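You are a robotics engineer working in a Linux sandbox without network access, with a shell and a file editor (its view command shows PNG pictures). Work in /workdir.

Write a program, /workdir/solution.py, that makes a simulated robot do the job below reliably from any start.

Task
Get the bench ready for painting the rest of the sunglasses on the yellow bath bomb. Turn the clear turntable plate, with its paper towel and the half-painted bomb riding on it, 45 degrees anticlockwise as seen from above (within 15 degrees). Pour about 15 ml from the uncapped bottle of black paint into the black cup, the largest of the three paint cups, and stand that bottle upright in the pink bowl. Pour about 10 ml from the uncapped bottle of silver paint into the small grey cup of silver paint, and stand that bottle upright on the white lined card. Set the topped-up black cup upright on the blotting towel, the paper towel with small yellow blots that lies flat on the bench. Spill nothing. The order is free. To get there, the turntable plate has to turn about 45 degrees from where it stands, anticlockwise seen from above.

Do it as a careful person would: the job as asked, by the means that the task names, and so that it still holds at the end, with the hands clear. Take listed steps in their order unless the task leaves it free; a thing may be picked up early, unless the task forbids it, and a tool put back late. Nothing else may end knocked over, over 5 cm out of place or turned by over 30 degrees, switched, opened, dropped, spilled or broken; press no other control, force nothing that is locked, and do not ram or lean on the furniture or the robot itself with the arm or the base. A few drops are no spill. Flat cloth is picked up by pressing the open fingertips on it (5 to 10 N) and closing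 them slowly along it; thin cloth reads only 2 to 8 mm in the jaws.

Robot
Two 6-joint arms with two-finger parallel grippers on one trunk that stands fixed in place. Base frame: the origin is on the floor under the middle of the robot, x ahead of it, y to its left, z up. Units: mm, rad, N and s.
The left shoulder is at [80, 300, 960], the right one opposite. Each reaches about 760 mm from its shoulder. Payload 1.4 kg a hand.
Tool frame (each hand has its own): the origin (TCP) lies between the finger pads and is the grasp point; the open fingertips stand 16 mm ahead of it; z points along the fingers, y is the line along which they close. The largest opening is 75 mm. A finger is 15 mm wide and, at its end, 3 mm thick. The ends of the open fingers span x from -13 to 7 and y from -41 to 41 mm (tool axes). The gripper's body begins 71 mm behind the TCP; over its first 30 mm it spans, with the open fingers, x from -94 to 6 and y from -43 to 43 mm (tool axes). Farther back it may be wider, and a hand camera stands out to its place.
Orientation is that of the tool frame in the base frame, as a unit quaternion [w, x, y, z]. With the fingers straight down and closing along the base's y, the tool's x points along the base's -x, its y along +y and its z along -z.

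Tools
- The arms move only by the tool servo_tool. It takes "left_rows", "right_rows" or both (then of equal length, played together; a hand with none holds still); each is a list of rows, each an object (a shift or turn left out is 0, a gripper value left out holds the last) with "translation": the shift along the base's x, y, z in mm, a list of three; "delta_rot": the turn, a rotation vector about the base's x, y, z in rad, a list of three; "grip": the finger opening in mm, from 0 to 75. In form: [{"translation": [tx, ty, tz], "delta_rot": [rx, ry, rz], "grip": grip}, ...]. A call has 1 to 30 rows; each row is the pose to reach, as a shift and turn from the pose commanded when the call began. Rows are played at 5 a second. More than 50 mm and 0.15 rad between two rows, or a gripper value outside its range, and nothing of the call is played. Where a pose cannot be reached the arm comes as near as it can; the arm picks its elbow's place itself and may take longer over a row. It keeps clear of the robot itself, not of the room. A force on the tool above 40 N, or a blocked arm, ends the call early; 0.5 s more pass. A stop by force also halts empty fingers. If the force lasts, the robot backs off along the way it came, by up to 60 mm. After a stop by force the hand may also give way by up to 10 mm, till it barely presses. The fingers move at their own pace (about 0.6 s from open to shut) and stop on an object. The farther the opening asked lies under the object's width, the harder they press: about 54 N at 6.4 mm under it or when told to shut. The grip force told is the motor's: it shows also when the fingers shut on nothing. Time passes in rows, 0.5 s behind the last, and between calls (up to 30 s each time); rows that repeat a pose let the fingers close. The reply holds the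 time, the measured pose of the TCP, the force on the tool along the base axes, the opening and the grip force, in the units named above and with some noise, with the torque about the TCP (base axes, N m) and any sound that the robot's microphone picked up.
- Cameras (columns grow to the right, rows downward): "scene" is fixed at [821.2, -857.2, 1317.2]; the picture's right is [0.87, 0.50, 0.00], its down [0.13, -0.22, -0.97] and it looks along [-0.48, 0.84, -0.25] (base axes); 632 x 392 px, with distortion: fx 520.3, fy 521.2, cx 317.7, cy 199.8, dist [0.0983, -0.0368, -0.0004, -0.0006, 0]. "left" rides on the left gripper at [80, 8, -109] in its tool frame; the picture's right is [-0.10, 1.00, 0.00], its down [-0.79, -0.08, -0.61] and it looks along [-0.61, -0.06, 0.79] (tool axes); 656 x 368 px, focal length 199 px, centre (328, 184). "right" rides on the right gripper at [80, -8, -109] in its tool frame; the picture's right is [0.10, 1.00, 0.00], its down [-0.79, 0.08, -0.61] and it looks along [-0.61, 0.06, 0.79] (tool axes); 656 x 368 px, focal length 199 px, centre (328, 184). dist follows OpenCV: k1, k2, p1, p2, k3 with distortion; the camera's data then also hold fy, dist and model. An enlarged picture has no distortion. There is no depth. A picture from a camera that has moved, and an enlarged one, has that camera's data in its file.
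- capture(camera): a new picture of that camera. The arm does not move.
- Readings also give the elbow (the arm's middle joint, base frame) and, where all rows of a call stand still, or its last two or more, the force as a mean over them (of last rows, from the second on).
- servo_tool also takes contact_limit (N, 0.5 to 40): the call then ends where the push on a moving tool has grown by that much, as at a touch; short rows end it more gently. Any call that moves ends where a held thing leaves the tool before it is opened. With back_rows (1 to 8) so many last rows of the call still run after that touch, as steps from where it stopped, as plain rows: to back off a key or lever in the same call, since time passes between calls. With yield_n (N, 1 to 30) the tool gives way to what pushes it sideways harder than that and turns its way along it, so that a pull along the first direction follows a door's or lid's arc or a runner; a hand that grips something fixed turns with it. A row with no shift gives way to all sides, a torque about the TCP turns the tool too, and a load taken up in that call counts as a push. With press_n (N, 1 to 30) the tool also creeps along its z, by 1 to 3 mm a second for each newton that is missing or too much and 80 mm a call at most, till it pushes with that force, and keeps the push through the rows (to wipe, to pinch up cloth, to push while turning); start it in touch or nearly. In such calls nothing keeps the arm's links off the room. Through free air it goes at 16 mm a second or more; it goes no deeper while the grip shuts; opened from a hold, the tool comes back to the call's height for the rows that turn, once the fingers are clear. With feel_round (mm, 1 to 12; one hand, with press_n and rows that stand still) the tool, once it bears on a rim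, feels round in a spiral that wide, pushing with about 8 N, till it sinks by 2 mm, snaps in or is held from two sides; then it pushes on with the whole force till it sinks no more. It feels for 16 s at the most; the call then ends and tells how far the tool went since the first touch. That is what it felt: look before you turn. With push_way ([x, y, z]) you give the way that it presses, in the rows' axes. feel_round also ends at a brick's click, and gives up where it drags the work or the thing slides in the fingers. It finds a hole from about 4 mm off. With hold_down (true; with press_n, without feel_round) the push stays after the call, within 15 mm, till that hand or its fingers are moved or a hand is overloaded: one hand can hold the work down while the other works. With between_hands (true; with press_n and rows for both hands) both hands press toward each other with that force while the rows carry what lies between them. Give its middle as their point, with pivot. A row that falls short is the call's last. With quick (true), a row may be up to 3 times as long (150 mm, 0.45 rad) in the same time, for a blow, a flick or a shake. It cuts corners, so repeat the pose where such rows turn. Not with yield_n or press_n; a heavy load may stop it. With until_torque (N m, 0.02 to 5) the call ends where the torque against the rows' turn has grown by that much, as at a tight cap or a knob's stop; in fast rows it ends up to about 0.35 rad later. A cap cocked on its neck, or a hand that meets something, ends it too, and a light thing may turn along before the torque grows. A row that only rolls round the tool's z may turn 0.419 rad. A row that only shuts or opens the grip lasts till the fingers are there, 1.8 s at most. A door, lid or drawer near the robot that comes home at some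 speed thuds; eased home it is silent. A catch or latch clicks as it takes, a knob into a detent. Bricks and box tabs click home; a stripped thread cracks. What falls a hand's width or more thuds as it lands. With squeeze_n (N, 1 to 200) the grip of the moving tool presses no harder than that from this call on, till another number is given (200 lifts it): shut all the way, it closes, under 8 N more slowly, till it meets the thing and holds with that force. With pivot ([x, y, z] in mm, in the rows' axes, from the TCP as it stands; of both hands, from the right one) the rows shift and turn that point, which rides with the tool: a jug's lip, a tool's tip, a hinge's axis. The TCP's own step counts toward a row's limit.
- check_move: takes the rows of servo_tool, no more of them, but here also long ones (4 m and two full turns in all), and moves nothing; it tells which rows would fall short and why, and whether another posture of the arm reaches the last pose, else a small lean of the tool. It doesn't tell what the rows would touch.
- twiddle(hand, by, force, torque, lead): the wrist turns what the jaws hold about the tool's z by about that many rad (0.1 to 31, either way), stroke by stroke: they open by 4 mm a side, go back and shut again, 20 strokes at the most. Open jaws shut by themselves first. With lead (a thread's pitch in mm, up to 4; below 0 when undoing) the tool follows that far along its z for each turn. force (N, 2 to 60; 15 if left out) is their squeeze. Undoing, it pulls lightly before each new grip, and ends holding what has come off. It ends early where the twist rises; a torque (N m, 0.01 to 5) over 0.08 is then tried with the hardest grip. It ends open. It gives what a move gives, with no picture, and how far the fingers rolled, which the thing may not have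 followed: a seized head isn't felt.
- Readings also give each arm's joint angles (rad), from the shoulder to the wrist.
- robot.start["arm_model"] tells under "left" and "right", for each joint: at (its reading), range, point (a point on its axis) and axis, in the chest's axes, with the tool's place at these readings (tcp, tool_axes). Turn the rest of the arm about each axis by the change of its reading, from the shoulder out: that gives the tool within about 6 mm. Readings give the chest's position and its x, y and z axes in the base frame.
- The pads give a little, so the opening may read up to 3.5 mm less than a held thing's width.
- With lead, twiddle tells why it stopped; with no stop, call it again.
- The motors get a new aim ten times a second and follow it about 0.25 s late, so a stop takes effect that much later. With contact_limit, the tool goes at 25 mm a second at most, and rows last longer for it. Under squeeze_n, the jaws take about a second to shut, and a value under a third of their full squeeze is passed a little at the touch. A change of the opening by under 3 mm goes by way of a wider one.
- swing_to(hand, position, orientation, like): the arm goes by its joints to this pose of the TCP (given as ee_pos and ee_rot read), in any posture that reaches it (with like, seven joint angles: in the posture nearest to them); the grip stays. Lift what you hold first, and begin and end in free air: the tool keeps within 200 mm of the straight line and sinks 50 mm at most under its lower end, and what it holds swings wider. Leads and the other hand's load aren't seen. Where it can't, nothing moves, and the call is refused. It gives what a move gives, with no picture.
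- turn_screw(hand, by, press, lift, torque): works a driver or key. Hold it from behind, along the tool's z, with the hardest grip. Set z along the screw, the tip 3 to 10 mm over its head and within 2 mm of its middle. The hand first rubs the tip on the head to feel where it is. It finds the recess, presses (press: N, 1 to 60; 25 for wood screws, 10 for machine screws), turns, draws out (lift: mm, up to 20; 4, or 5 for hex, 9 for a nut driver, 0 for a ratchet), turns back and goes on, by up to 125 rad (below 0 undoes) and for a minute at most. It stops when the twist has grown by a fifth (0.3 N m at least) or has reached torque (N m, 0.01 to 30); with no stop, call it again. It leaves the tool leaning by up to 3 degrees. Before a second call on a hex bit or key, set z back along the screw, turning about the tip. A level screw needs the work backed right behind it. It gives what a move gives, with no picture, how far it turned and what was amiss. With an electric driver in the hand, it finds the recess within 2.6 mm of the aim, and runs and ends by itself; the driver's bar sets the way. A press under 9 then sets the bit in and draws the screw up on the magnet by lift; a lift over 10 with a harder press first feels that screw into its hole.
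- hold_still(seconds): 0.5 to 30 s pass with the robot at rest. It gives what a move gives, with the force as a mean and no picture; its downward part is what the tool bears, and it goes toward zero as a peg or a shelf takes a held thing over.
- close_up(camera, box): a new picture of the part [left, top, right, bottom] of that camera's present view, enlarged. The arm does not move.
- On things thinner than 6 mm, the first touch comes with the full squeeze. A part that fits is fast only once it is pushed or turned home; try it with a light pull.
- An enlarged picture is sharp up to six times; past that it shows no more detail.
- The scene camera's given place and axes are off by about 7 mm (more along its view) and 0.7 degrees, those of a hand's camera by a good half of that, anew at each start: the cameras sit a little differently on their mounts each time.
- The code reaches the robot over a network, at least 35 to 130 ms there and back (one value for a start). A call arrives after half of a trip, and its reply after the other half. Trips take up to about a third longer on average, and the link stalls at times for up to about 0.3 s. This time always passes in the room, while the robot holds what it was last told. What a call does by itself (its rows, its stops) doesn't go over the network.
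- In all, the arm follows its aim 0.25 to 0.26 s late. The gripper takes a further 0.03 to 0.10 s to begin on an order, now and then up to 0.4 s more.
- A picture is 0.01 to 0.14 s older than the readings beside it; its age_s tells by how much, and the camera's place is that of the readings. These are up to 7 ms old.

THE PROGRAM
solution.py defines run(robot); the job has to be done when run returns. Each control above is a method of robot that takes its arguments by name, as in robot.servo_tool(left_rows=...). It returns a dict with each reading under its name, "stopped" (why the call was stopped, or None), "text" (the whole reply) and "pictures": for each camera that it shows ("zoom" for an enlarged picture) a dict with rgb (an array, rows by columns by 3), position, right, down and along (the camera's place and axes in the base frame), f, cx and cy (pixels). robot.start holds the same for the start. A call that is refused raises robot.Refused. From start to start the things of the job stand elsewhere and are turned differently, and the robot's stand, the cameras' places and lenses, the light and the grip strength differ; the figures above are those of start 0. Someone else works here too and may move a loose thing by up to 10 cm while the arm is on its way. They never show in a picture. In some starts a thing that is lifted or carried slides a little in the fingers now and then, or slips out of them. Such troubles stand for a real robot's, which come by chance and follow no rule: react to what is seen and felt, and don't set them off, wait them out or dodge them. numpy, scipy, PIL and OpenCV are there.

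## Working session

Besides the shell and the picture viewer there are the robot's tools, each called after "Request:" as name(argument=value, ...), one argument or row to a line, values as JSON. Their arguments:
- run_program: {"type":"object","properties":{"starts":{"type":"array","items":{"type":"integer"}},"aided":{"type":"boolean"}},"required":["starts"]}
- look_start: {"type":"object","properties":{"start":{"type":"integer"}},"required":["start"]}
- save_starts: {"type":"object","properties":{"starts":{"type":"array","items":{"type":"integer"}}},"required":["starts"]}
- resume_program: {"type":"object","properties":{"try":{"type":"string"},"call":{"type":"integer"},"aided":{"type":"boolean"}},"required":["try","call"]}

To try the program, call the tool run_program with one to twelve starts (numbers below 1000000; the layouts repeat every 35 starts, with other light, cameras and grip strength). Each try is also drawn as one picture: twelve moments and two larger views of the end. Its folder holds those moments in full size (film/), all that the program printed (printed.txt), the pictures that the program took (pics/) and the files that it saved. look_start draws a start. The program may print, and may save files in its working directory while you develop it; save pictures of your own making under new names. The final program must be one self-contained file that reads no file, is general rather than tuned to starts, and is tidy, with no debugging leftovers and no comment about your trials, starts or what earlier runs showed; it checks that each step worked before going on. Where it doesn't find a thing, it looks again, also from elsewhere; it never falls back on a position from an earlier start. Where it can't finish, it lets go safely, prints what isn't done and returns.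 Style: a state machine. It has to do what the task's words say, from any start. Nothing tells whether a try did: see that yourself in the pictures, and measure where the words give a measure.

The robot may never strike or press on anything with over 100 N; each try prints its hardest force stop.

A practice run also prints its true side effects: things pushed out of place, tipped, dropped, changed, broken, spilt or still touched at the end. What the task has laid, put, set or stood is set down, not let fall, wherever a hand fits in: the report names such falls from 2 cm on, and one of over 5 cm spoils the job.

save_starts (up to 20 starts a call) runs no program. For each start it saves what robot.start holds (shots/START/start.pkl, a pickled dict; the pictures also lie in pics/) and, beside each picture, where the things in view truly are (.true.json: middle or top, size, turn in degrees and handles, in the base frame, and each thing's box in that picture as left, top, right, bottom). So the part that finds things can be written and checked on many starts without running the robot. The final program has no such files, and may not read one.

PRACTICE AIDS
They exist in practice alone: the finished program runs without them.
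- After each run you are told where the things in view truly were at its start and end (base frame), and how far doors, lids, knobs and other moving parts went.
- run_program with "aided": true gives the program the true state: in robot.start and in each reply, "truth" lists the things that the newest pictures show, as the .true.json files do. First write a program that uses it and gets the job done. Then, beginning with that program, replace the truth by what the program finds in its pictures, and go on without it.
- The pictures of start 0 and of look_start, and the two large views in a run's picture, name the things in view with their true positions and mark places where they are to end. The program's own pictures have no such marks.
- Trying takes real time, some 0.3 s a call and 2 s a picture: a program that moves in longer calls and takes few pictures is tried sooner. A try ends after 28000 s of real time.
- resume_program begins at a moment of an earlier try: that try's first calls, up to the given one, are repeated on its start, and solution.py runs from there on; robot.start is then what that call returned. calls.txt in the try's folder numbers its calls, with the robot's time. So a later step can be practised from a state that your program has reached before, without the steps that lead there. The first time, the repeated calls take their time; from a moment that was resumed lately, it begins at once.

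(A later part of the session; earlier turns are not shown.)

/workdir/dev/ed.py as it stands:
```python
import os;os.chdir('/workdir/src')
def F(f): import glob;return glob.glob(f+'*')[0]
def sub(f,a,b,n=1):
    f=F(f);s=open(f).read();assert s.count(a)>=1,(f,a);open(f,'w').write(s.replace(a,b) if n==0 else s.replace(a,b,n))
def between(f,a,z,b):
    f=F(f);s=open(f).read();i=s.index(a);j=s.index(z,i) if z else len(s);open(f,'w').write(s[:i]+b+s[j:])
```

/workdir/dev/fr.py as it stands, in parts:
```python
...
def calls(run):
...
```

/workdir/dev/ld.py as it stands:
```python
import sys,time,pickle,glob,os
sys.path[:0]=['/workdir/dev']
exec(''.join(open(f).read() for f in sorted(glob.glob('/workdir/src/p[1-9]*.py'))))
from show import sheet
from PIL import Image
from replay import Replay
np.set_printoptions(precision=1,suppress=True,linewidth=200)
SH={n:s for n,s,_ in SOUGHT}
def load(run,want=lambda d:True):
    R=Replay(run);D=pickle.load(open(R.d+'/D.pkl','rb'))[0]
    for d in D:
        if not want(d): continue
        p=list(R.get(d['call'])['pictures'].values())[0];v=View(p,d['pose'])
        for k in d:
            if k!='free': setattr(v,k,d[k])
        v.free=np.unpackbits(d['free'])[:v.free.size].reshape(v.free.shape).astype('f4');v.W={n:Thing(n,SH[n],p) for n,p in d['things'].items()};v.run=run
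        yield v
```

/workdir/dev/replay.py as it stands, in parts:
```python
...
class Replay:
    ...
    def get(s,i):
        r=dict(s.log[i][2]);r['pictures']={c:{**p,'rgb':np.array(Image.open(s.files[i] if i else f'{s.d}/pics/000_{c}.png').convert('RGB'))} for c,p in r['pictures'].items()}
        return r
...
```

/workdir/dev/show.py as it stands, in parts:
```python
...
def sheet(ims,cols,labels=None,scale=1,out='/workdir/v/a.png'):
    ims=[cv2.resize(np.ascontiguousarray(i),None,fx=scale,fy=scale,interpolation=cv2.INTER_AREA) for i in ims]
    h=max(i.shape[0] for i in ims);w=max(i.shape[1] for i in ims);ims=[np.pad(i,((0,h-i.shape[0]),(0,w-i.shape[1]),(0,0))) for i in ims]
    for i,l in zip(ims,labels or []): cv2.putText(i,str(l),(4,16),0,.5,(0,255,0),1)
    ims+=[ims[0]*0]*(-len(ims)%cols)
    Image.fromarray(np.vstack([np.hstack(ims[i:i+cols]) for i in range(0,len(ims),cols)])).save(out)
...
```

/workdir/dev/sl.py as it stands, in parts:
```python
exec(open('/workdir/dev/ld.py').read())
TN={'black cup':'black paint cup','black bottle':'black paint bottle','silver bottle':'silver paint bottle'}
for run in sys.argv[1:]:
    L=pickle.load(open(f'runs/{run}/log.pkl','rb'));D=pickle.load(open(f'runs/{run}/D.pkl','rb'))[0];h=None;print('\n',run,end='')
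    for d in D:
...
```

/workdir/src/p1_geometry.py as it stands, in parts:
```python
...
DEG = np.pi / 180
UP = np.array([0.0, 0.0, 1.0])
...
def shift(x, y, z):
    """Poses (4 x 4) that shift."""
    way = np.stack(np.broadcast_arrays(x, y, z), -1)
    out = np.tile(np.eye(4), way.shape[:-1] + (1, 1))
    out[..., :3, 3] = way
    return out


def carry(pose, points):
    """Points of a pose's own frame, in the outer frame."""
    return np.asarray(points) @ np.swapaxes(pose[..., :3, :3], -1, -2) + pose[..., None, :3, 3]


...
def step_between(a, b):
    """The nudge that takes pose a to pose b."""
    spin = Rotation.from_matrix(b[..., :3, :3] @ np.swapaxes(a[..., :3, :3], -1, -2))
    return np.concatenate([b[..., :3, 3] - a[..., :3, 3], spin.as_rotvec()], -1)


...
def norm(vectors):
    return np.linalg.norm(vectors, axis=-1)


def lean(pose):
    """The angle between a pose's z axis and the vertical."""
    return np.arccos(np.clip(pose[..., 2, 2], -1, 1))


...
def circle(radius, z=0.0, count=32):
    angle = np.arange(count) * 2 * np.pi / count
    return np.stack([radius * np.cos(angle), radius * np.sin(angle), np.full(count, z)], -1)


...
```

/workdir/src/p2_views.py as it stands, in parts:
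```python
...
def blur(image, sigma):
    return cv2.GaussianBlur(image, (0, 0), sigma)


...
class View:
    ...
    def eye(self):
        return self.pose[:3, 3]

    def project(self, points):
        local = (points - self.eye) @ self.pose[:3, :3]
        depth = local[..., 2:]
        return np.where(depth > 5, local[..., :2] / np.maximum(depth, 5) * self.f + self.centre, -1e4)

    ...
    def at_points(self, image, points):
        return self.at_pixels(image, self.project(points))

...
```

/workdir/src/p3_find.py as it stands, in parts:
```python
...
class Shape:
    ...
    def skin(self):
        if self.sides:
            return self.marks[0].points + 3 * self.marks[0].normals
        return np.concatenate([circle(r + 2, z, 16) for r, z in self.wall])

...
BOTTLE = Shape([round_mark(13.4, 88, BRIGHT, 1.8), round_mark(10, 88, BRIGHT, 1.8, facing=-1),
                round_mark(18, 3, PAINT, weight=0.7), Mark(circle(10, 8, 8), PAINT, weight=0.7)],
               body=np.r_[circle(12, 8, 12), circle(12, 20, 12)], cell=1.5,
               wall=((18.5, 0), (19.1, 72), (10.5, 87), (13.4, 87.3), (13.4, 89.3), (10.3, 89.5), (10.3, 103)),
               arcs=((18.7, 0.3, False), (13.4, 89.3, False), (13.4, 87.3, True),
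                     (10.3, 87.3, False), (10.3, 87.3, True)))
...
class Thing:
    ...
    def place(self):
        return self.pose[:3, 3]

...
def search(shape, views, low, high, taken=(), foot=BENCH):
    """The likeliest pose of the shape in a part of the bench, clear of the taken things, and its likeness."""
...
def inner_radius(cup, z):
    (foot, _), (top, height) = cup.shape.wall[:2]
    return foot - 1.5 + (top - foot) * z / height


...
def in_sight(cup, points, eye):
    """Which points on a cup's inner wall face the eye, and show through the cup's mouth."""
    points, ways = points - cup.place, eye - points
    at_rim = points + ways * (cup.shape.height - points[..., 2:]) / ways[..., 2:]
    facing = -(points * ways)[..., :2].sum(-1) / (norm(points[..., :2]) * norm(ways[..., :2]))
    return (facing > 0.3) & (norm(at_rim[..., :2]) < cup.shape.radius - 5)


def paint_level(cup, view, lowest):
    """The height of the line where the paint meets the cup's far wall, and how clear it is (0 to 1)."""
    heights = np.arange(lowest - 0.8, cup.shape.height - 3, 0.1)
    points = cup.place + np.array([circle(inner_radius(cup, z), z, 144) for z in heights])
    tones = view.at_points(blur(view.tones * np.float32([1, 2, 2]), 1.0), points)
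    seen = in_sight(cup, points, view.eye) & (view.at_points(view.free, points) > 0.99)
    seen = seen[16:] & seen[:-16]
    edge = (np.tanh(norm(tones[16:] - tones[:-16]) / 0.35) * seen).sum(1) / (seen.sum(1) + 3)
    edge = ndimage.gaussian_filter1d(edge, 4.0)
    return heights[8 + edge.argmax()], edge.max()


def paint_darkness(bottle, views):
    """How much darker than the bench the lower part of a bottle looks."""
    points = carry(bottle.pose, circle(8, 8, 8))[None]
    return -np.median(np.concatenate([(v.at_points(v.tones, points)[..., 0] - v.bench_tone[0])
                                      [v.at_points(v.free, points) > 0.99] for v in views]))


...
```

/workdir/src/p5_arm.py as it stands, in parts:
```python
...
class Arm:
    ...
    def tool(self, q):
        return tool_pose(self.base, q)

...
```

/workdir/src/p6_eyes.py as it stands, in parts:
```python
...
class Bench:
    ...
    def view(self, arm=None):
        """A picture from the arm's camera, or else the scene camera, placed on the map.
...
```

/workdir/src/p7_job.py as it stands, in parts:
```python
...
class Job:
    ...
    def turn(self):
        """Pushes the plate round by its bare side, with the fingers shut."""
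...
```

```bash
cd /workdir; cat dev/show.py dev/replay.py; cat > dev/h2.py <<'E'
exec(open('/workdir/dev/ld.py').read())
ims=[];lab=[]
for run in ['009_start0','009_start1','009_start10','008_start1','008_start10']:
    try: V=list(load(run,lambda d:d['tag']=='close' and d['load']))
    except Exception as e: print(run,e);continue
    for v in V:
        held=v.tool@v.hold
        px=v.project(carry(held,BOTTLE.skin()))
        if px.min()<-20 or (px.max(0)>v.size+20).any(): continue
        c=v.project(carry(held,[[0,0,80.]]))[0];s=v.f/600
        if abs(c[0]-328)>100: continue
        M=np.array([[1/s*1.2,0,120-c[0]/s*1.2],[0,1/s*1.2,100-c[1]/s*1.2]])
        ims.append(cv2.warpAffine(v.rgb,M,(240,480)));lab.append('%s %d %d'%(run[2]+run[9:],v.call,lean(held)/DEG))
print(len(ims),v.f)
k=np.linspace(0,len(ims)-1,16).astype(int)
sheet([ims[i] for i in k],8,[lab[i] for i in k],1.0)
E
OMP_NUM_THREADS=1 python3 dev/h2.py
```

```text
import pickle,sys,numpy as np,cv2
from PIL import Image
def sheet(ims,cols,labels=None,scale=1,out='/workdir/v/a.png'):
    ims=[cv2.resize(np.ascontiguousarray(i),None,fx=scale,fy=scale,interpolation=cv2.INTER_AREA) for i in ims]
    h=max(i.shape[0] for i in ims);w=max(i.shape[1] for i in ims);ims=[np.pad(i,((0,h-i.shape[0]),(0,w-i.shape[1]),(0,0))) for i in ims]
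    for i,l in zip(ims,labels or []): cv2.putText(i,str(l),(4,16),0,.5,(0,255,0),1)
    ims+=[ims[0]*0]*(-len(ims)%cols)
    Image.fromarray(np.vstack([np.hstack(ims[i:i+cols]) for i in range(0,len(ims),cols)])).save(out)
if __name__=='__main__':
    D,W=pickle.load(open(f'/workdir/runs/{sys.argv[1]}/D.pkl','rb'))
    S=[d for d in D if d[0] in sys.argv[2].split(',')];sheet([d[2] for d in S],int(sys.argv[3]),[d[0] for d in S],float(sys.argv[4]))
import pickle,glob,numpy as np,os
from PIL import Image
class End(BaseException): pass
class Replay:
    class Refused(Exception): pass
    def __init__(s,d):
        s.d=glob.glob('/workdir/runs/'+d)[0];s.log=pickle.load(open(s.d+'/log.pkl','rb'));s.i=0
        F=sorted((f for f in glob.glob(s.d+'/pics/*.png') if '/000_' not in f),key=lambda f:int(os.path.basename(f).split('_')[0]));I=[i for i,l in enumerate(s.log) if i and l[2]['pictures']]
        assert len(F)==len(I),(len(F),len(I));s.files=dict(zip(I,F));s.start=s.get(0)
        s.truth={}
        for n,k,r in s.log[::-1]:
            for t in r.get('truth') or []: s.truth[t['name']]=t
    def get(s,i):
        r=dict(s.log[i][2]);r['pictures']={c:{**p,'rgb':np.array(Image.open(s.files[i] if i else f'{s.d}/pics/000_{c}.png').convert('RGB'))} for c,p in r['pictures'].items()}
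        return r
    def __getattr__(s,name):
        def call(**kw):
            s.i+=1
            if s.i>=len(s.log) or s.log[s.i][0]!=name or s.log[s.i][1].get('camera')!=kw.get('camera'): raise End(s.i,name)
            return s.get(s.i)
        return call
48 377.0
```

View /workdir/v/a.png

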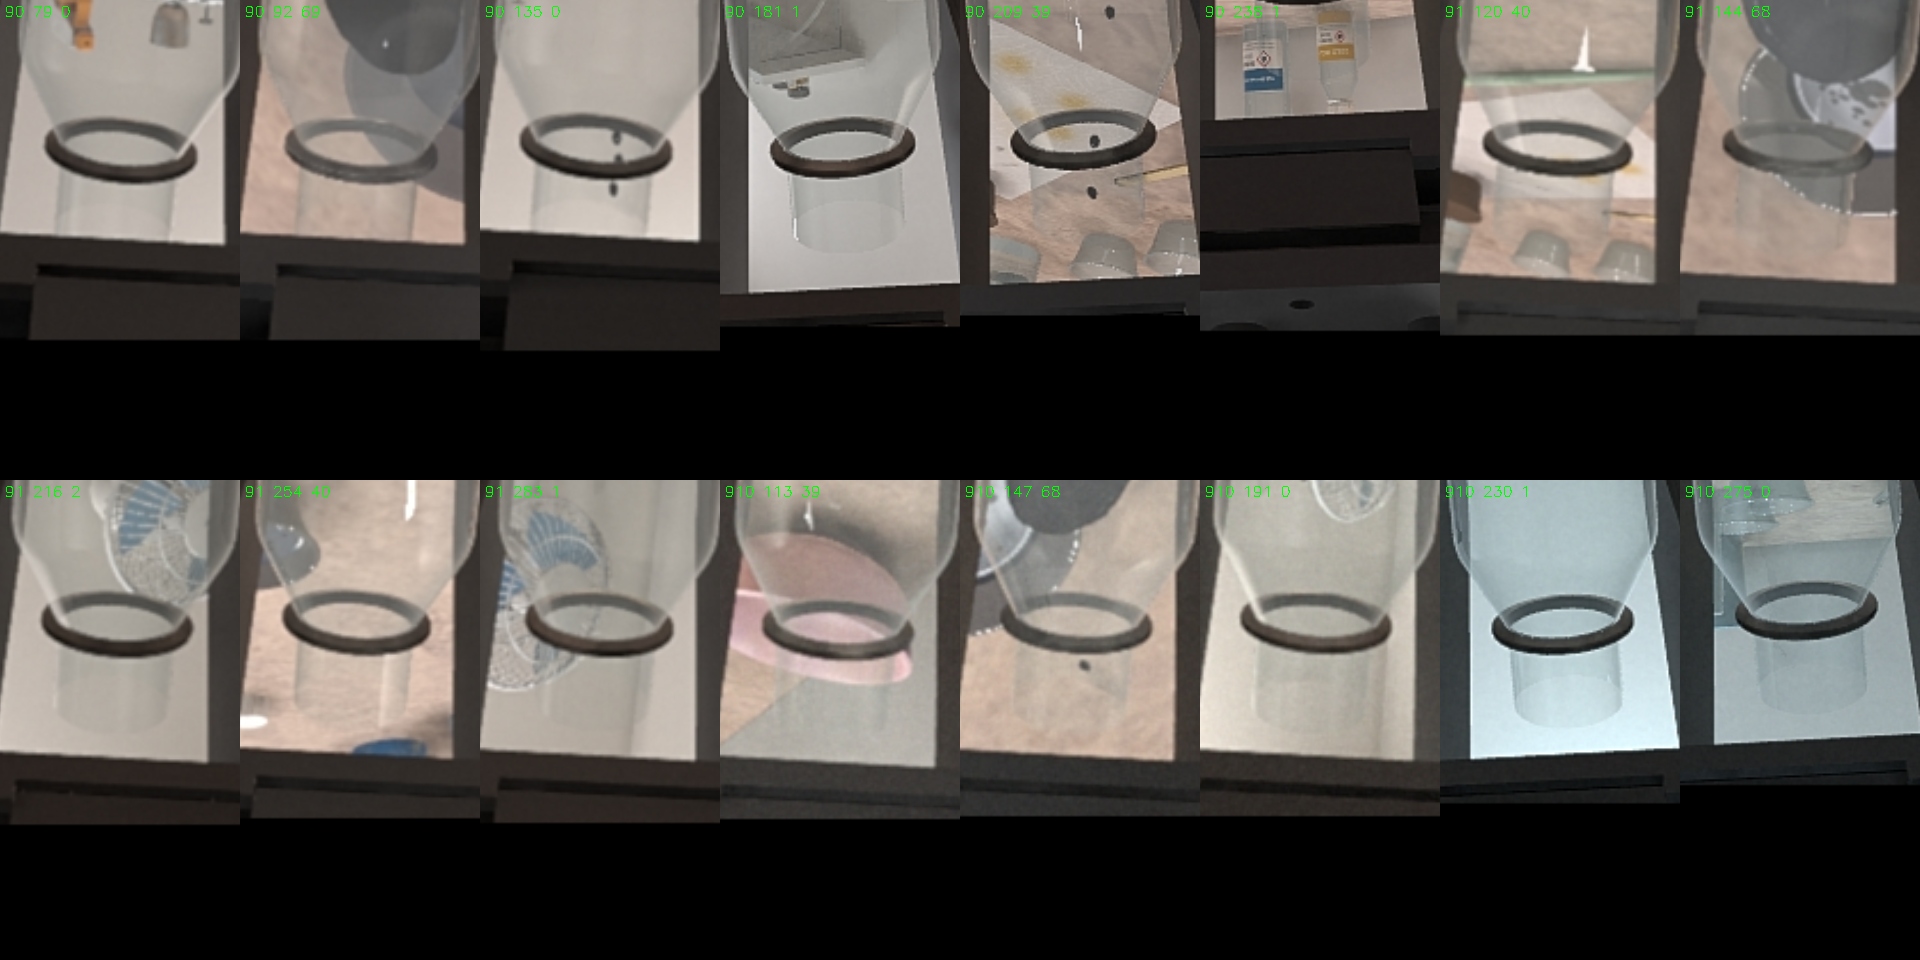

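```bash
cd /workdir; cat > dev/h3.py <<'E'
exec(open('/workdir/dev/ld.py').read())
TN={'black cup':'black paint cup','black bottle':'black paint bottle','silver bottle':'silver paint bottle'}
ARCS=((13.4, 89.3, 0, 1), (13.4, 87.3, 1, -1),(10.3, 87.3, 0, -1), (10.3, float(sys.argv[1]), 1, 1))
def ring_edges(eye):
    a,r,z,up=np.concatenate([np.broadcast_arrays(np.linspace(-1.5,1.5,15)+b*np.pi,r,z,u) for r,z,b,u in ARCS],1)
    a=a+np.arctan2(eye[1],eye[0]);p=np.c_[r*np.cos(a),r*np.sin(a),z]
    n=np.cross(np.c_[-np.sin(a),np.cos(a),0*a],p-eye);n*=(np.sign(n[7::15,2]*up[7::15]).repeat(15)/norm(n))[:,None]
    return p,n
def fit_ring(view,pose,spread=np.array([5,.5,8,.5,4])):
    points,normals=ring_edges((np.linalg.inv(pose)@view.pose)[:3,3]);tones=blur(view.tones[...,0],.7);chance=np.random.default_rng(0);waist=88
    def moved(steps):
        x, y, z, roll, pitch = steps.T
        return pose @ shift(x, y, z + waist) @ turn("y", pitch * DEG) @ turn("x", roll * DEG) @ shift(0, 0, -waist)
    best=np.zeros((1,5))
    for scale,gap,kept in ((1,1.2,60),(.4,1.,30),(.25,.7,30),(.15,.5,30),(.08,.35,20),(.05,.35,20)):
        steps = best[chance.integers(len(best), size=3000)]
        steps = np.r_[best, steps + chance.normal(size=steps.shape) * np.maximum(scale * spread, 0.1)]
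        inner, outer = (view.at_points(tones, carry(moved(steps), points + side * gap * normals)) for side in (-1, 1))
        fit=np.tanh((outer-inner)/.5).mean(1);best=steps[np.argsort(-fit)[:kept]]
    return moved(np.median(best,0)),fit.max(),points
ims=[];lab=[]
for run in ['009_start0','009_start1','009_start10']:
    L=pickle.load(open(f'runs/{run}/log.pkl','rb'));h=None;print('\n',run,end='');last=None
    for v in load(run,lambda d:d['tag']=='close'):
        if not v.held: h=None
        if not v.load: continue
        new=h is None
        if new: h=v.hold;print('\n ',v.load,end=': ')
        held=v.tool@h
        px=v.project(carry(held,circle(13,88)))
        if px.min()<0 or (px.max(0)>v.size).any(): continue
        pose,fit,pts=fit_ring(v,held)
        g=shift(0,0,52);c=step_between(np.eye(4),np.linalg.inv(held@g)@pose@g)
        print('%d:%.1f,%.1f,%.1f(%.2f)'%(v.call,c[0],c[2],c[4]/DEG,fit),end=' ')
        c=px.mean(0);s=1200/v.f;M=np.array([[s,0,160-c[0]*s],[0,s,90-c[1]*s]]);im=cv2.warpAffine(v.rgb,M,(320,180))
        for p in v.project(carry(pose,pts))@M[:,:2].T+M[:,2]: cv2.circle(im,tuple(p.round().astype(int).tolist()),1,(255,0,0),-1)
        ims.append(im);lab.append(v.call)
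k=np.linspace(0,len(ims)-1,12).astype(int)
sheet([ims[i] for i in k],4,[lab[i] for i in k],1.0)
E
OMP_NUM_THREADS=1 python3 dev/h3.py 89.3
```

```text
 009_start0
  silver bottle: 79:0.7,0.5,-0.9(0.64) 82:0.1,0.3,-0.9(0.64) 88:-0.4,0.0,-1.5(0.50) 92:-0.6,-0.1,-1.6(0.42) 109:-0.5,-0.1,-1.7(0.49) 113:-0.4,0.0,-1.2(0.48) 135:0.3,0.4,-0.8(0.63) 138:-0.0,0.2,-0.7(0.62) 
  black bottle: 178:-1.1,-0.1,-1.1(0.79) 181:-1.0,-0.0,-0.9(0.79) 187:-1.9,-0.5,-1.1(0.74) 191:-1.7,-0.4,-1.7(0.48) 209:-1.3,-0.2,-0.7(0.77) 214:-5.5,-2.0,-2.8(0.32) 235:-2.2,-0.6,-1.3(0.71) 238:-0.7,0.1,-0.7(0.74) 
 009_start1
  silver bottle: 110:2.4,1.1,-0.5(0.68) 113:3.0,1.3,-0.5(0.62) 120:1.6,0.7,-0.6(0.68) 124:-1.6,-0.5,-1.5(0.29) 140:1.5,0.7,-0.5(0.67) 144:-0.6,-0.1,-1.7(0.32) 165:2.0,1.2,-0.3(0.67) 168:2.2,1.4,-0.3(0.65) 
  black bottle: 213:-1.5,0.1,-1.3(0.63) 216:-1.1,0.4,-1.0(0.62) 
  black bottle: 242:-1.2,0.2,-1.1(0.61) 245:-1.3,0.0,-1.6(0.60) 254:-0.8,0.2,-1.2(0.64) 258:-2.0,-0.5,-4.1(0.33) 280:-0.8,0.3,-1.2(0.49) 283:-0.8,0.3,-1.3(0.56) 
 009_start10
  silver bottle: 104:0.0,0.4,-0.8(0.62) 107:-0.2,0.2,-0.9(0.62) 113:-0.1,0.2,-1.1(0.51) 116:-1.0,-0.1,-1.6(0.36) 141:-0.4,0.1,-0.7(0.61) 147:0.6,0.5,-0.6(0.51) 164:-0.4,0.3,-0.3(0.61) 169:-0.5,0.1,-0.8(0.42) 191:-0.5,0.0,-0.9(0.59) 194:-0.4,0.0,-0.8(0.58) 
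  black bottle: 227:0.2,-0.1,-0.9(0.76) 230:0.2,-0.1,-0.9(0.76) 245:0.1,-0.2,-1.3(0.71) 250:0.2,-0.1,-1.8(0.49) 272:0.7,0.2,-0.8(0.70) 275:-0.1,-0.2,-1.3(0.70) 
```

View /workdir/v/a.png

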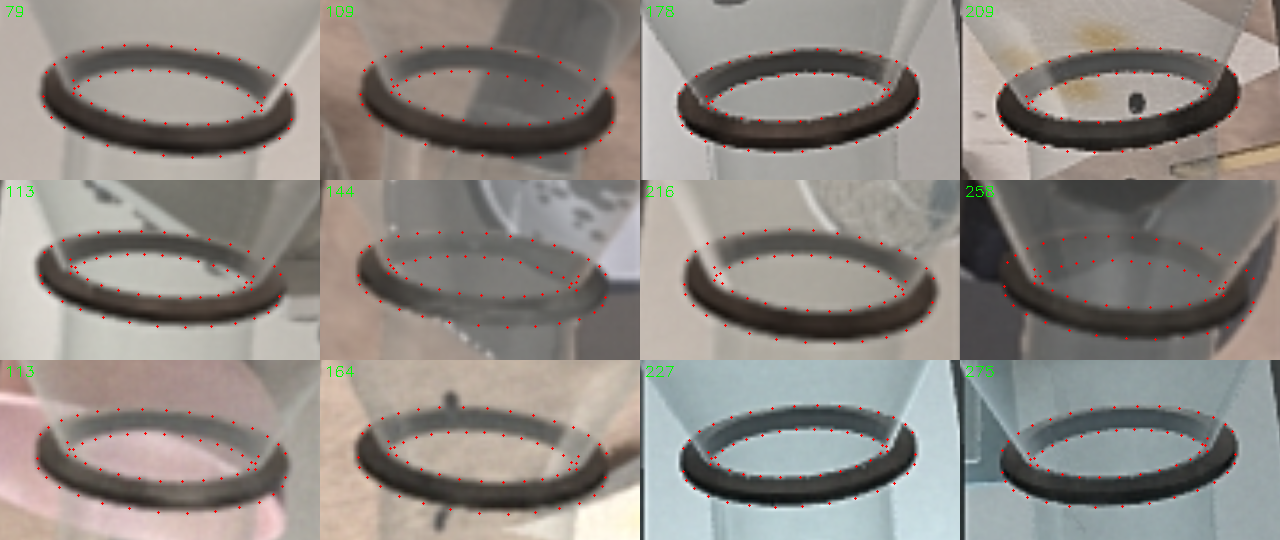

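```bash
cd /workdir; python3 - <<'E'
s=open('dev/h3.py').read()
i=s.index('ARCS=');j=s.index('def fit_ring')
s=s[:i]+'''def ring_edges(eye):
    middle = circle(11.8, 88.3)
    n = np.cross(np.cross(UP, middle), middle - eye); n/=norm(n)[:,None]
    n=np.r_[n,-n];half = norm(n * (1.6, 1.6, 1.25))[:,None]
    return np.r_[middle,middle] + half*n, n
'''+s[j:]
s=s.replace("tones=blur(view.tones[...,0],.7)","tones=blur(view.tones*np.float32([1,2,2]),.7)").replace("np.tanh((outer-inner)/.5)","np.tanh(((outer-inner)[...,0] if sys.argv[1]=='s' else norm(outer-inner))/.5)")
s=s.replace("        pose,fit,pts","        if lean(held)>1: continue\n        pose,fit,pts")
open('dev/h3.py','w').write(s)
E
(OMP_NUM_THREADS=1 python3 dev/h3.py s > /tmp/a &  OMP_NUM_THREADS=1 python3 dev/h3.py u >/tmp/b; wait); cat /tmp/a /tmp/b
```

```text
 009_start0
  silver bottle: 79:-3.0,-1.1,-1.6(0.72) 82:-3.0,-1.1,-1.7(0.72) 88:-3.0,-1.1,-2.1(0.58) 109:-3.1,-1.2,-2.0(0.57) 135:-2.4,-0.8,-1.2(0.71) 138:-2.9,-1.0,-1.2(0.70) 
  black bottle: 178:-3.2,-1.2,-1.9(0.81) 181:-2.8,-1.0,-1.8(0.81) 187:-4.0,-1.4,-1.6(0.78) 209:-3.0,-1.0,-1.5(0.80) 235:-4.1,-1.5,-2.1(0.76) 238:-3.2,-1.1,-1.7(0.78) 
 009_start1
  silver bottle: 110:0.1,0.2,-0.9(0.71) 113:0.7,0.5,-0.9(0.66) 120:-1.3,-0.4,-1.0(0.72) 140:-1.8,-0.6,-1.2(0.71) 165:-0.8,0.1,-0.9(0.71) 168:-1.4,-0.1,-1.2(0.70) 
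  black bottle: 213:-4.0,-1.0,-1.7(0.72) 216:-3.6,-0.8,-1.6(0.71) 
  black bottle: 242:-4.5,-1.5,-2.0(0.69) 245:-4.0,-1.1,-2.0(0.69) 254:-3.1,-0.8,-1.6(0.70) 280:-3.8,-1.3,-2.2(0.58) 283:-3.8,-1.2,-2.1(0.64) 
 009_start10
  silver bottle: 104:-3.5,-1.2,-1.7(0.71) 107:-3.3,-1.1,-1.8(0.71) 113:-3.9,-1.4,-2.0(0.58) 141:-3.3,-1.1,-1.4(0.67) 164:-2.9,-0.8,-1.0(0.67) 191:-3.6,-1.2,-1.4(0.67) 194:-3.7,-1.2,-1.5(0.66) 
  black bottle: 227:-1.9,-1.1,-1.9(0.82) 230:-2.8,-1.5,-2.0(0.82) 245:-2.2,-1.2,-1.9(0.74) 272:-2.1,-1.2,-1.8(0.75) 275:-3.2,-1.6,-2.2(0.75) 
 009_start0
  silver bottle: 79:-3.2,-1.2,-1.8(0.72) 82:-3.1,-1.1,-1.6(0.72) 88:-3.1,-1.1,-2.1(0.58) 109:-3.1,-1.1,-2.0(0.57) 135:-2.5,-0.8,-1.2(0.71) 138:-2.5,-0.8,-1.1(0.70) 
  black bottle: 178:-3.9,-1.5,-2.1(0.82) 181:-3.1,-1.1,-1.8(0.81) 187:-4.3,-1.5,-1.6(0.78) 209:-3.2,-1.1,-1.4(0.80) 235:-4.1,-1.5,-2.0(0.77) 238:-3.2,-1.1,-1.7(0.79) 
 009_start1
  silver bottle: 110:-0.9,-0.1,-1.0(0.73) 113:-1.4,-0.4,-1.5(0.68) 120:-2.1,-0.7,-1.4(0.72) 140:-2.2,-0.7,-1.2(0.72) 165:-2.6,-0.5,-1.4(0.73) 168:-2.0,-0.3,-1.2(0.71) 
  black bottle: 213:-4.5,-1.3,-1.9(0.72) 216:-4.3,-1.2,-1.8(0.71) 
  black bottle: 242:-4.7,-1.5,-1.9(0.70) 245:-4.1,-1.2,-2.1(0.70) 254:-3.0,-0.7,-1.5(0.71) 280:-3.8,-1.2,-2.0(0.59) 283:-3.9,-1.2,-2.2(0.64) 
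 009_start10
  silver bottle: 104:-3.3,-1.1,-1.6(0.71) 107:-3.6,-1.3,-1.8(0.71) 113:-3.7,-1.3,-1.9(0.59) 141:-3.2,-1.0,-1.4(0.68) 164:-2.5,-0.7,-0.9(0.67) 191:-3.5,-1.2,-1.4(0.68) 194:-3.7,-1.2,-1.4(0.66) 
  black bottle: 227:-2.9,-1.5,-2.1(0.83) 230:-2.9,-1.6,-2.2(0.83) 245:-2.0,-1.1,-1.9(0.75) 272:-2.1,-1.1,-1.8(0.75) 275:-3.2,-1.7,-2.4(0.76) 
```

```bash
cd /workdir; cat > dev/u4.py <<'E'
exec(open('/workdir/dev/ld.py').read())
import re
ims=[];lab=[]
for run in sys.argv[1:]:
  for rd in sorted(glob.glob('runs/'+run)):
    run=os.path.basename(rd);T=open(f'runs/{run}/trace.txt').read().split('\n');C={}
    for a,b in zip(T,T[1:]):
        if '  level' in b and 'refine' in a: C[int(b.split()[0])]=[float(x) for x in re.search(r'\[(.*?)\]',a).group(1).split()]
    for v in load(run,lambda d:d['call'] in C and d['tag']=='close'):
        cup=min((v.W['black cup'],v.W['silver cup']),key=lambda c:norm(c.place[:2]-C[v.call]));cup.pose[:2,3]=C[v.call]
        lv,cl=paint_level(cup,v,5.0)[:2]
        H=np.arange(cup.shape.height,2,-0.125);a=np.arctan2(*(cup.place-v.eye)[1::-1])+np.linspace(-1.2,1.2,150)
        P=cup.place+np.stack(np.broadcast_arrays(inner_radius(cup,H)[:,None]*np.cos(a),inner_radius(cup,H)[:,None]*np.sin(a),H[:,None]),-1)
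        im=(255*(v.at_points(v.rgb,P)/255.)**.6).astype('u1');im[np.abs(H-lv).argmin(),:14]=(255,0,0)
        ims.append(np.pad(im,((272-len(im),0),(0,2),(0,0))));lab.append('%s:%d %.1f %.2f'%(run[9:],v.call,lv,cl))
sheet(ims,10,lab,1.0)
E
OMP_NUM_THREADS=1 python3 dev/u4.py '009_*'
```

```text
(no output)
```

View /workdir/v/a.png

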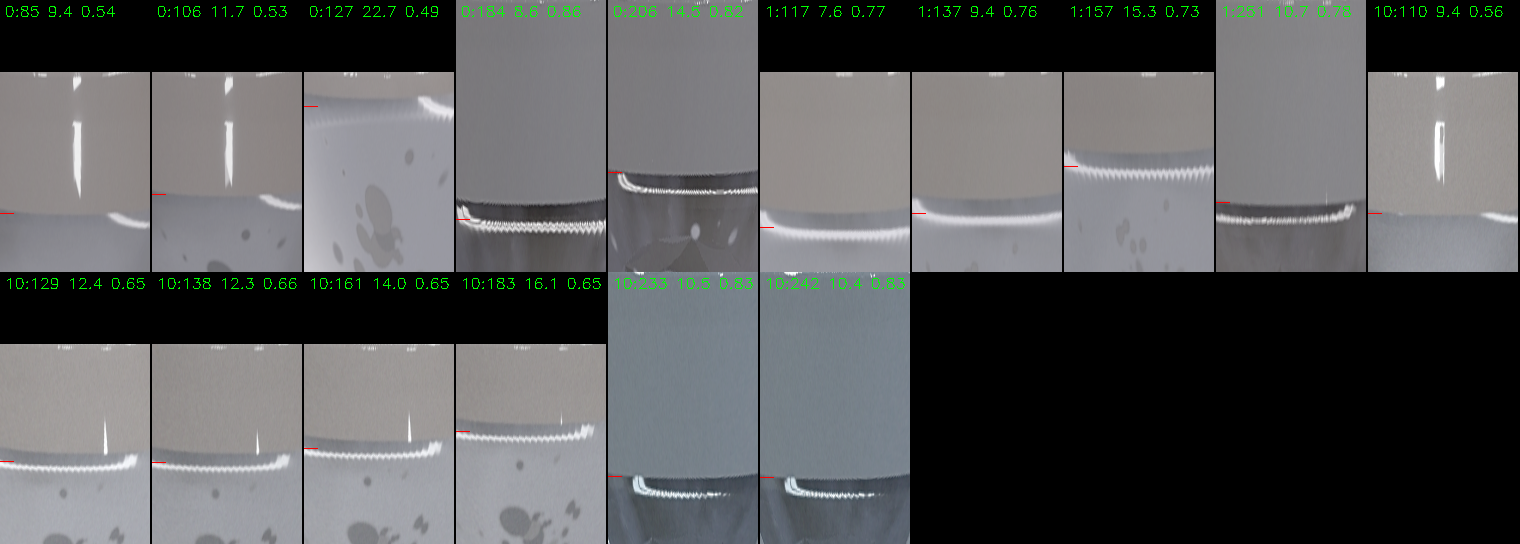

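```bash
cd /workdir; python3 - <<'E'
exec(open('dev/ed.py').read())
sub('p3','foot - 1.5 +','foot - 0.9 +')
between('p3','def paint_level','def paint_darkness','''def paint_level(cup, view):
    """The height of the paint on the cup's far wall, if it shows: the first change of colour from the rim down."""
    heights = np.arange(cup.shape.height - 2.5, 4, -0.1)
    points = cup.place + np.array([circle(inner_radius(cup, z), z, 144) for z in heights])
    tones = view.at_points(blur(view.tones * np.float32([1, 2, 2]), 1.0), points)
    seen = in_sight(cup, points, view.eye) & (view.at_points(view.free, points) > 0.99)
    change = np.array([norm(np.median(step[both], 0)) if both.sum() > 12 else 0.0
                       for step, both in zip(tones[8:] - tones[:-8], seen[8:] & seen[:-8])])
    first = np.argmax(change > 0.05)
    if first == 0:
        return None
    return heights[8 + np.argmax(change > 0.5 * change[:first + 6].max())]


''')
E
sed -i 's/lv,cl=paint_level(cup,v,5.0)\[:2\]/lv=paint_level(cup,v) or 0;cl=millilitres(cup,lv)/' dev/u4.py; sed -i 's/%.1f %.2f/%.1f %.1f/' dev/u4.py; OMP_NUM_THREADS=1 python3 dev/u4.py '009_*'
```

```text
(no output)
```

View /workdir/v/a.png

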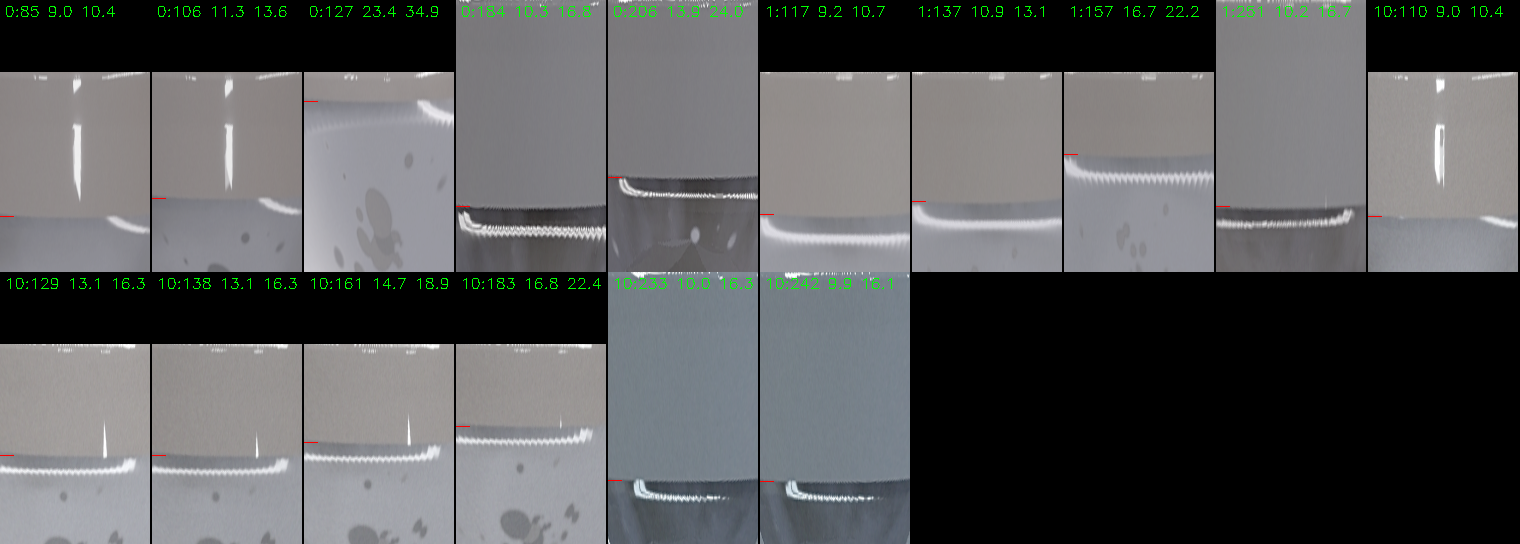

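```bash
cd /workdir; cat > dev/u5.py <<'E'
exec(open('/workdir/dev/ld.py').read())
ims=[];lab=[]
for a in sys.argv[1:]:
    run,cs=a.split(':');cs=[int(c) for c in cs.split(',')];h=None
    for v in load(run,lambda d:d['call'] in cs and d['tag']=='close'):
        h=v.hold if h is None else h;held=v.tool@h;eye=(np.linalg.inv(held)@v.pose)[:3,3]
        H=np.arange(60,-2,-0.125);a=np.arctan2(eye[1],eye[0])+np.linspace(-1.4,1.4,200)
        P=carry(held,np.stack(np.broadcast_arrays(17.8*np.cos(a),17.8*np.sin(a),H[:,None]),-1))
        im=(255*(v.at_points(v.rgb,P)/255.)**.7).astype('u1')
        for z in range(0,60,5): y=int((60-z)*8);im[y,:8]=(255,0,0);cv2.putText(im,str(z),(10,y+4),0,.35,(255,0,0))
        ims.append(im);lab.append('%s:%d'%(run[9:],v.call))
sheet(ims,len(ims),lab,1.0)
E
OMP_NUM_THREADS=1 python3 dev/u5.py 009_start0:79,135 009_start1:110,165 009_start10:104,191
```

```text
(no output)
```

View /workdir/v/a.png

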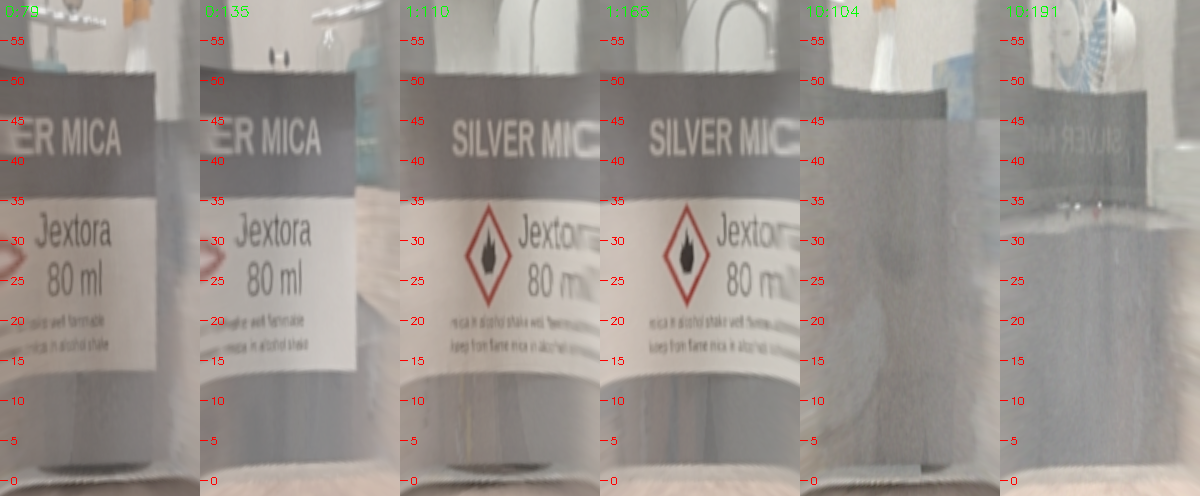

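```bash
cd /workdir; cat dev/fr3.py; grep -h settle runs/009_start*/trace.txt | cut -c1-150 | head -24
```

```text
import sys;sys.path[:0]=['/workdir/dev']
from fr import *
f=lambda a:''.join('%5d'%round(x*1e3) for x in a)
for i,h,Q,q0,q1,r in calls('009_start0'):
    if 38<i<57 or 66<i<103: print('%3d %2d'%(i,len(Q)-1),'daim',f(Q[-1]-Q[0]),' dq',f(q1-q0),' lead',f(Q[-1]-q1),r[h+'_wrist_force'])
43 68.1   settle [ -0.6   0.2 -13.1  -0.    0.6   0.1] -> [-0.3 -0.4 -0.7  0.1 -0.1 -0. ]
48 74.0   settle [-0.5 -7.2  9.4 -0.5 -0.  -0.2] -> [ 1.9  2.4  5.2  0.6 -0.8 -0.1]
53 79.7   settle [ 2.8 -2.1  1.5  0.3 -0.7 -0.3] -> [ 1.8 -2.   0.4 -0.  -0.2 -0.6]
72 106.4   settle [ 4.1 -4.3 -3.1 -0.4  0.1 -0. ] -> [ 0.2  0.   0.9  0.   0.1 -0.2]
75 108.4   settle [-0.3  0.5 -0.7  0.1 -0.  -0.1] -> [-0.3  0.5 -0.7  0.1 -0.  -0.1]
89 125.2   settle [ 1.2  3.7 -1.4 -0.  -0.5  0.5] -> [ 0.6  0.  -0.5 -0.1  0.1  0.1]
95 132.0   settle [ 0.1 -1.6  0.3 -0.9 -0.1 -0.1] -> [ 0.7  0.9  3.   0.4 -0.4 -0.1]
110 159.1   settle [ 0.   3.1  8.3  0.1 -1.4  0.8] -> [ 0.3  1.2  1.9  0.3 -0.1  0.2]
116 166.0   settle [ 1.7 -0.3 -9.  -8.9 -0.5 -4.2] -> [ 0.7 -1.   1.5 -0.5 -0.2  0.1]
139 200.9   settle [ 0.3  1.3 -9.4 -0.1 -0.2  0.1] -> [ 0.3 -0.4 -0.2 -0.1  0.3 -0. ]
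170 243.1   settle [-3.8 -6.1 -7.1  0.5  1.3  0.1] -> [ 0.6  0.1  2.6  0.  -0.3  0. ]
174 246.8   settle [-0.8  1.2 -6.   0.3  0.3 -0.2] -> [-0.   0.7  0.1 -0.  -0.  -0.1]
188 264.6   settle [ 6.2  2.3 -1.3  0.3 -0.6  1.1] -> [0.9 1.  0.2 0.1 0.2 0.3]
194 271.4   settle [-7.  -3.3  3.4 -6.5  6.6 -2.9] -> [ 0.3  0.9 -0.3 -0.   0.   0.4]
211 295.9   settle [ 2.9 -2.9 -4.6  1.1 -0.9 -0.6] -> [ 0.3  0.4  1.6  0.1 -0.2 -0.2]
217 302.8   settle [-20.2 -17.8   2.5  -8.    8.5  -4. ] -> [-0.6  0.2 -2.2 -0.   0.6  0. ]
241 337.6   settle [  1.5  -0.2 -27.7   1.4   3.7  -0.4] -> [ -1.3   1.  -25.1   0.3   0.9   0.1]
44 69.1   settle [  1.   -0.3 -14.7  -0.5   0.5  -0.1] -> [-0.3  0.1  0.5  0.2 -0.2  0. ]
49 74.8   settle [-4.  -7.6  8.2 -0.5  0.1 -0.4] -> [ 4.2  0.9  7.  -0.2 -1.2  0.1]
54 80.6   settle [ 3.9 -0.8  5.8  0.1 -1.3  1. ] -> [ 0.2  1.2 -0.  -0.  -0.   0.2]
72 109.1   settle [  0.4  -0.8 -16.4   0.3   0.6  -0.3] -> [-0.1  1.  -3.3 -0.4  0.6 -0.2]
77 114.2   settle [-0.9  4.4 -4.6 -0.1  1.   0.6] -> [ 0.2  2.7 -1.6  0.4  0.1 -0.1]
82 119.2   settle [-0.2  0.2 -2.4  0.6  0.   0. ] -> [-0.5  1.3 -1.3 -0.2  0.4 -0.1]
101 146.4   settle [3.2 0.6 1.  0.  0.3 0.8] -> [-0.6  0.2  0.9  0.   0.1 -0.2]
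```

```bash
cd /workdir; cat > dev/fr4.py <<'E'
import sys;sys.path[:0]=['/workdir/dev']
from fr import *
DEAD=np.array([3.5, 9.5, 7, 6, 7, 5])/1e3
rows=[]
for run in sys.argv[1:]:
    S={'left':np.zeros(6),'right':np.zeros(6)};prev={}
    for i,h,Q,q0,q1,r in calls(run):
        d=np.diff(Q,axis=0)
        if np.abs(d).max()<1e-6: continue
        x=q0.copy()
        for q in Q: x=np.clip(x,q-DEAD,q+DEAD)
        moved=np.abs(x-q0)>0.01
        s=(Q[-1]-x)/DEAD
        rows.append((run,h,i,moved&(np.abs(s)>.99),s,Q[-1]-q1,np.abs(d[-6:]).sum(0)))
for run in sys.argv[1:]:
  for h in ('left','right'):
    R=[r for r in rows if r[0]==run and r[1]==h];M,s,L,V=(np.array([r[k] for r in R]) for k in (3,4,5,6))
    print(run[4:],h[0],' | '.join(' '.join('%5.1f~%.1f'%(np.median(L[m,j])*1e3,1.48e3*np.median(np.abs(L[m,j]-np.median(L[m,j])))) if m.any() else '    -    ' for m in (M[:,j]&(s[:,j]>0),M[:,j]&(s[:,j]<0))) for j in range(6)))
M,s,L,V=(np.array([r[k] for r in rows]) for k in (3,4,5,6))
for lo,hi in ((0,.01),(.01,.03),(.03,.1),(.1,9)):
    print(lo,' '.join('%5.1f~%.1f(%d)'%(np.median((L*s)[m,j])*1e3,np.std(np.clip((L*s)[m,j],-.005,.025))*1e3,m.sum()) for j in range(6) for m in [M[:,j]&(V[:,j]>lo)&(V[:,j]<hi)]))
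E
python3 dev/fr4.py 009_start0 009_start1 009_start10 2>&1 | tail -12
```

```text
start0 l   3.1~1.7  -4.1~1.6 |  11.3~4.0  -8.9~3.9 |   4.8~7.2 -11.8~6.5 |   4.7~4.1 -10.1~5.1 |   7.8~1.3 -11.2~5.5 |   7.0~2.3  -7.2~2.2
start0 r   3.0~1.5  -3.4~1.1 |   8.1~4.4 -12.5~6.3 |   4.8~4.3 -14.5~4.5 |   5.4~4.4  -8.4~8.3 |   4.2~2.7 -10.6~7.3 |   6.3~3.2  -5.0~3.9
start1 l   5.0~0.7  -4.0~2.2 |   4.0~1.5 -11.0~4.4 |   4.3~4.4   2.8~7.4 |   6.8~0.0  -7.2~5.9 |   4.8~1.5  -7.2~7.4 |   8.0~2.2  -7.5~3.0
start1 r   4.6~2.3  -3.0~2.0 |  10.9~7.3 -13.3~6.9 |   4.8~5.2 -11.0~9.0 |   8.8~8.3 -11.5~8.7 |   8.0~4.3  -9.0~6.2 |   3.7~3.3  -5.0~3.9
start10 l   7.3~1.9  -1.6~1.7 |   9.0~5.1 -10.7~4.5 |   5.8~5.4 -10.1~9.6 |   4.1~9.7  -8.2~5.7 |   6.1~5.8  -6.9~2.2 |   5.9~6.8  -5.0~2.6
start10 r   1.8~3.1  -3.1~2.0 |   9.5~3.0  -9.4~3.2 |   4.7~7.7 -10.9~9.7 |   3.1~4.6  -5.5~6.8 |   6.5~6.1  -5.5~6.0 |   2.5~2.6  -5.6~2.8
0   4.5~4.1(8)  21.0~7.5(19)   7.4~7.5(9)   7.3~7.2(13)  10.6~4.3(9)   6.9~3.3(15)
0.01   3.5~2.4(56)  11.1~6.7(74)   7.0~7.7(50)  10.0~7.8(67)   7.7~4.8(27)   5.3~3.8(47)
0.03   3.3~2.4(105)  10.4~5.1(96)   8.3~7.8(89)   4.2~6.5(73)   8.0~6.0(103)   5.2~3.9(45)
0.1   3.0~3.5(70)   8.5~5.3(87)   6.8~8.0(125)   7.4~6.6(125)   6.8~4.2(92)   5.0~3.5(119)
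```

```bash
cd /workdir; cat > dev/po.py <<'E'
exec(open('/workdir/dev/ld.py').read())
TN={'black bottle':'black paint bottle','silver bottle':'silver paint bottle'}
for run in sys.argv[1:]:
    L=pickle.load(open(f'runs/{run}/log.pkl','rb'));D=pickle.load(open(f'runs/{run}/D.pkl','rb'))[0];h=None;print(run)
    for d in D:
        if not d['held']: h=None
        if d['tag']!='view' or d['load'] not in TN: continue
        if h is None: h=d['hold']
        p=d['tool']@h
        if lean(p)<75*DEG: continue
        t={t['name']:t for t in L[d['call']][2]['truth']}.get(TN[d['load']],{})
        print('  ',d['call'],d['load'],d['located'],'%.2f exp %.2f'%(lean(p)/DEG,lean(d['expected']@np.linalg.inv(d['mount'])@h)/DEG),t.get('tilt'),[L[c][2].get('clock') for c in range(d['call']-3,d['call']+2)])
E
OMP_NUM_THREADS=1 python3 dev/po.py 009_start0 009_start1 009_start10
```

```text
009_start0
   99 silver bottle True 77.57 exp 77.59 78 [134.3, None, None, None, 138.4]
   102 silver bottle True 83.93 exp 83.92 84 [None, 138.4, 143.9, None, 148.4]
   120 silver bottle True 85.55 exp 85.68 86 [168.6, None, None, None, 172.7]
   123 silver bottle True 92.04 exp 92.11 92 [None, 172.7, 178.3, None, 182.7]
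   197 black bottle True 85.55 exp 85.62 86 [271.4, 274.0, None, None, None]
   220 black bottle True 94.11 exp 94.14 94 [302.8, 305.4, None, None, None]
   224 black bottle True 99.66 exp 99.69 100 [None, 309.3, 314.8, None, 319.3]
009_start1
   130 silver bottle True 78.07 exp 78.06 78 [178.8, None, None, None, 182.6]
   133 silver bottle True 83.71 exp 83.84 84 [None, 182.6, 188.1, None, 192.5]
   150 silver bottle True 77.87 exp 77.86 78 [209.7, None, None, None, 214.0]
   153 silver bottle True 85.94 exp 85.93 86 [None, 214.0, 219.5, None, 224.0]
   257 black bottle True 76.71 exp 77.07 77 [None, 351.3, 354.4, None, None]
   265 black bottle True 100.53 exp 100.57 100 [361.5, None, None, None, 365.5]
   268 black bottle True 107.32 exp 107.35 107 [None, 365.5, 371.1, None, 375.6]
009_start10
   122 silver bottle True 79.21 exp 79.19 79 [169.0, None, None, None, 172.9]
   125 silver bottle True 84.71 exp 84.76 85 [None, 172.9, 178.5, None, 183.1]
   154 silver bottle True 79.32 exp 79.40 80 [220.9, None, None, None, 225.0]
   157 silver bottle True 85.64 exp 85.60 86 [None, 225.0, 230.6, None, 235.2]
   176 silver bottle True 79.71 exp 79.70 80 [254.7, None, None, None, 258.9]
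   179 silver bottle True 86.75 exp 86.77 87 [None, 258.9, 264.4, None, 269.0]
   249 black bottle True 76.03 exp 76.30 76 [352.2, 353.2, 356.3, None, None]
   256 black bottle True 96.50 exp 96.66 97 [360.1, 363.1, None, None, None]
   260 black bottle True 103.35 exp 103.33 103 [None, 367.2, 372.8, None, 377.3]
```

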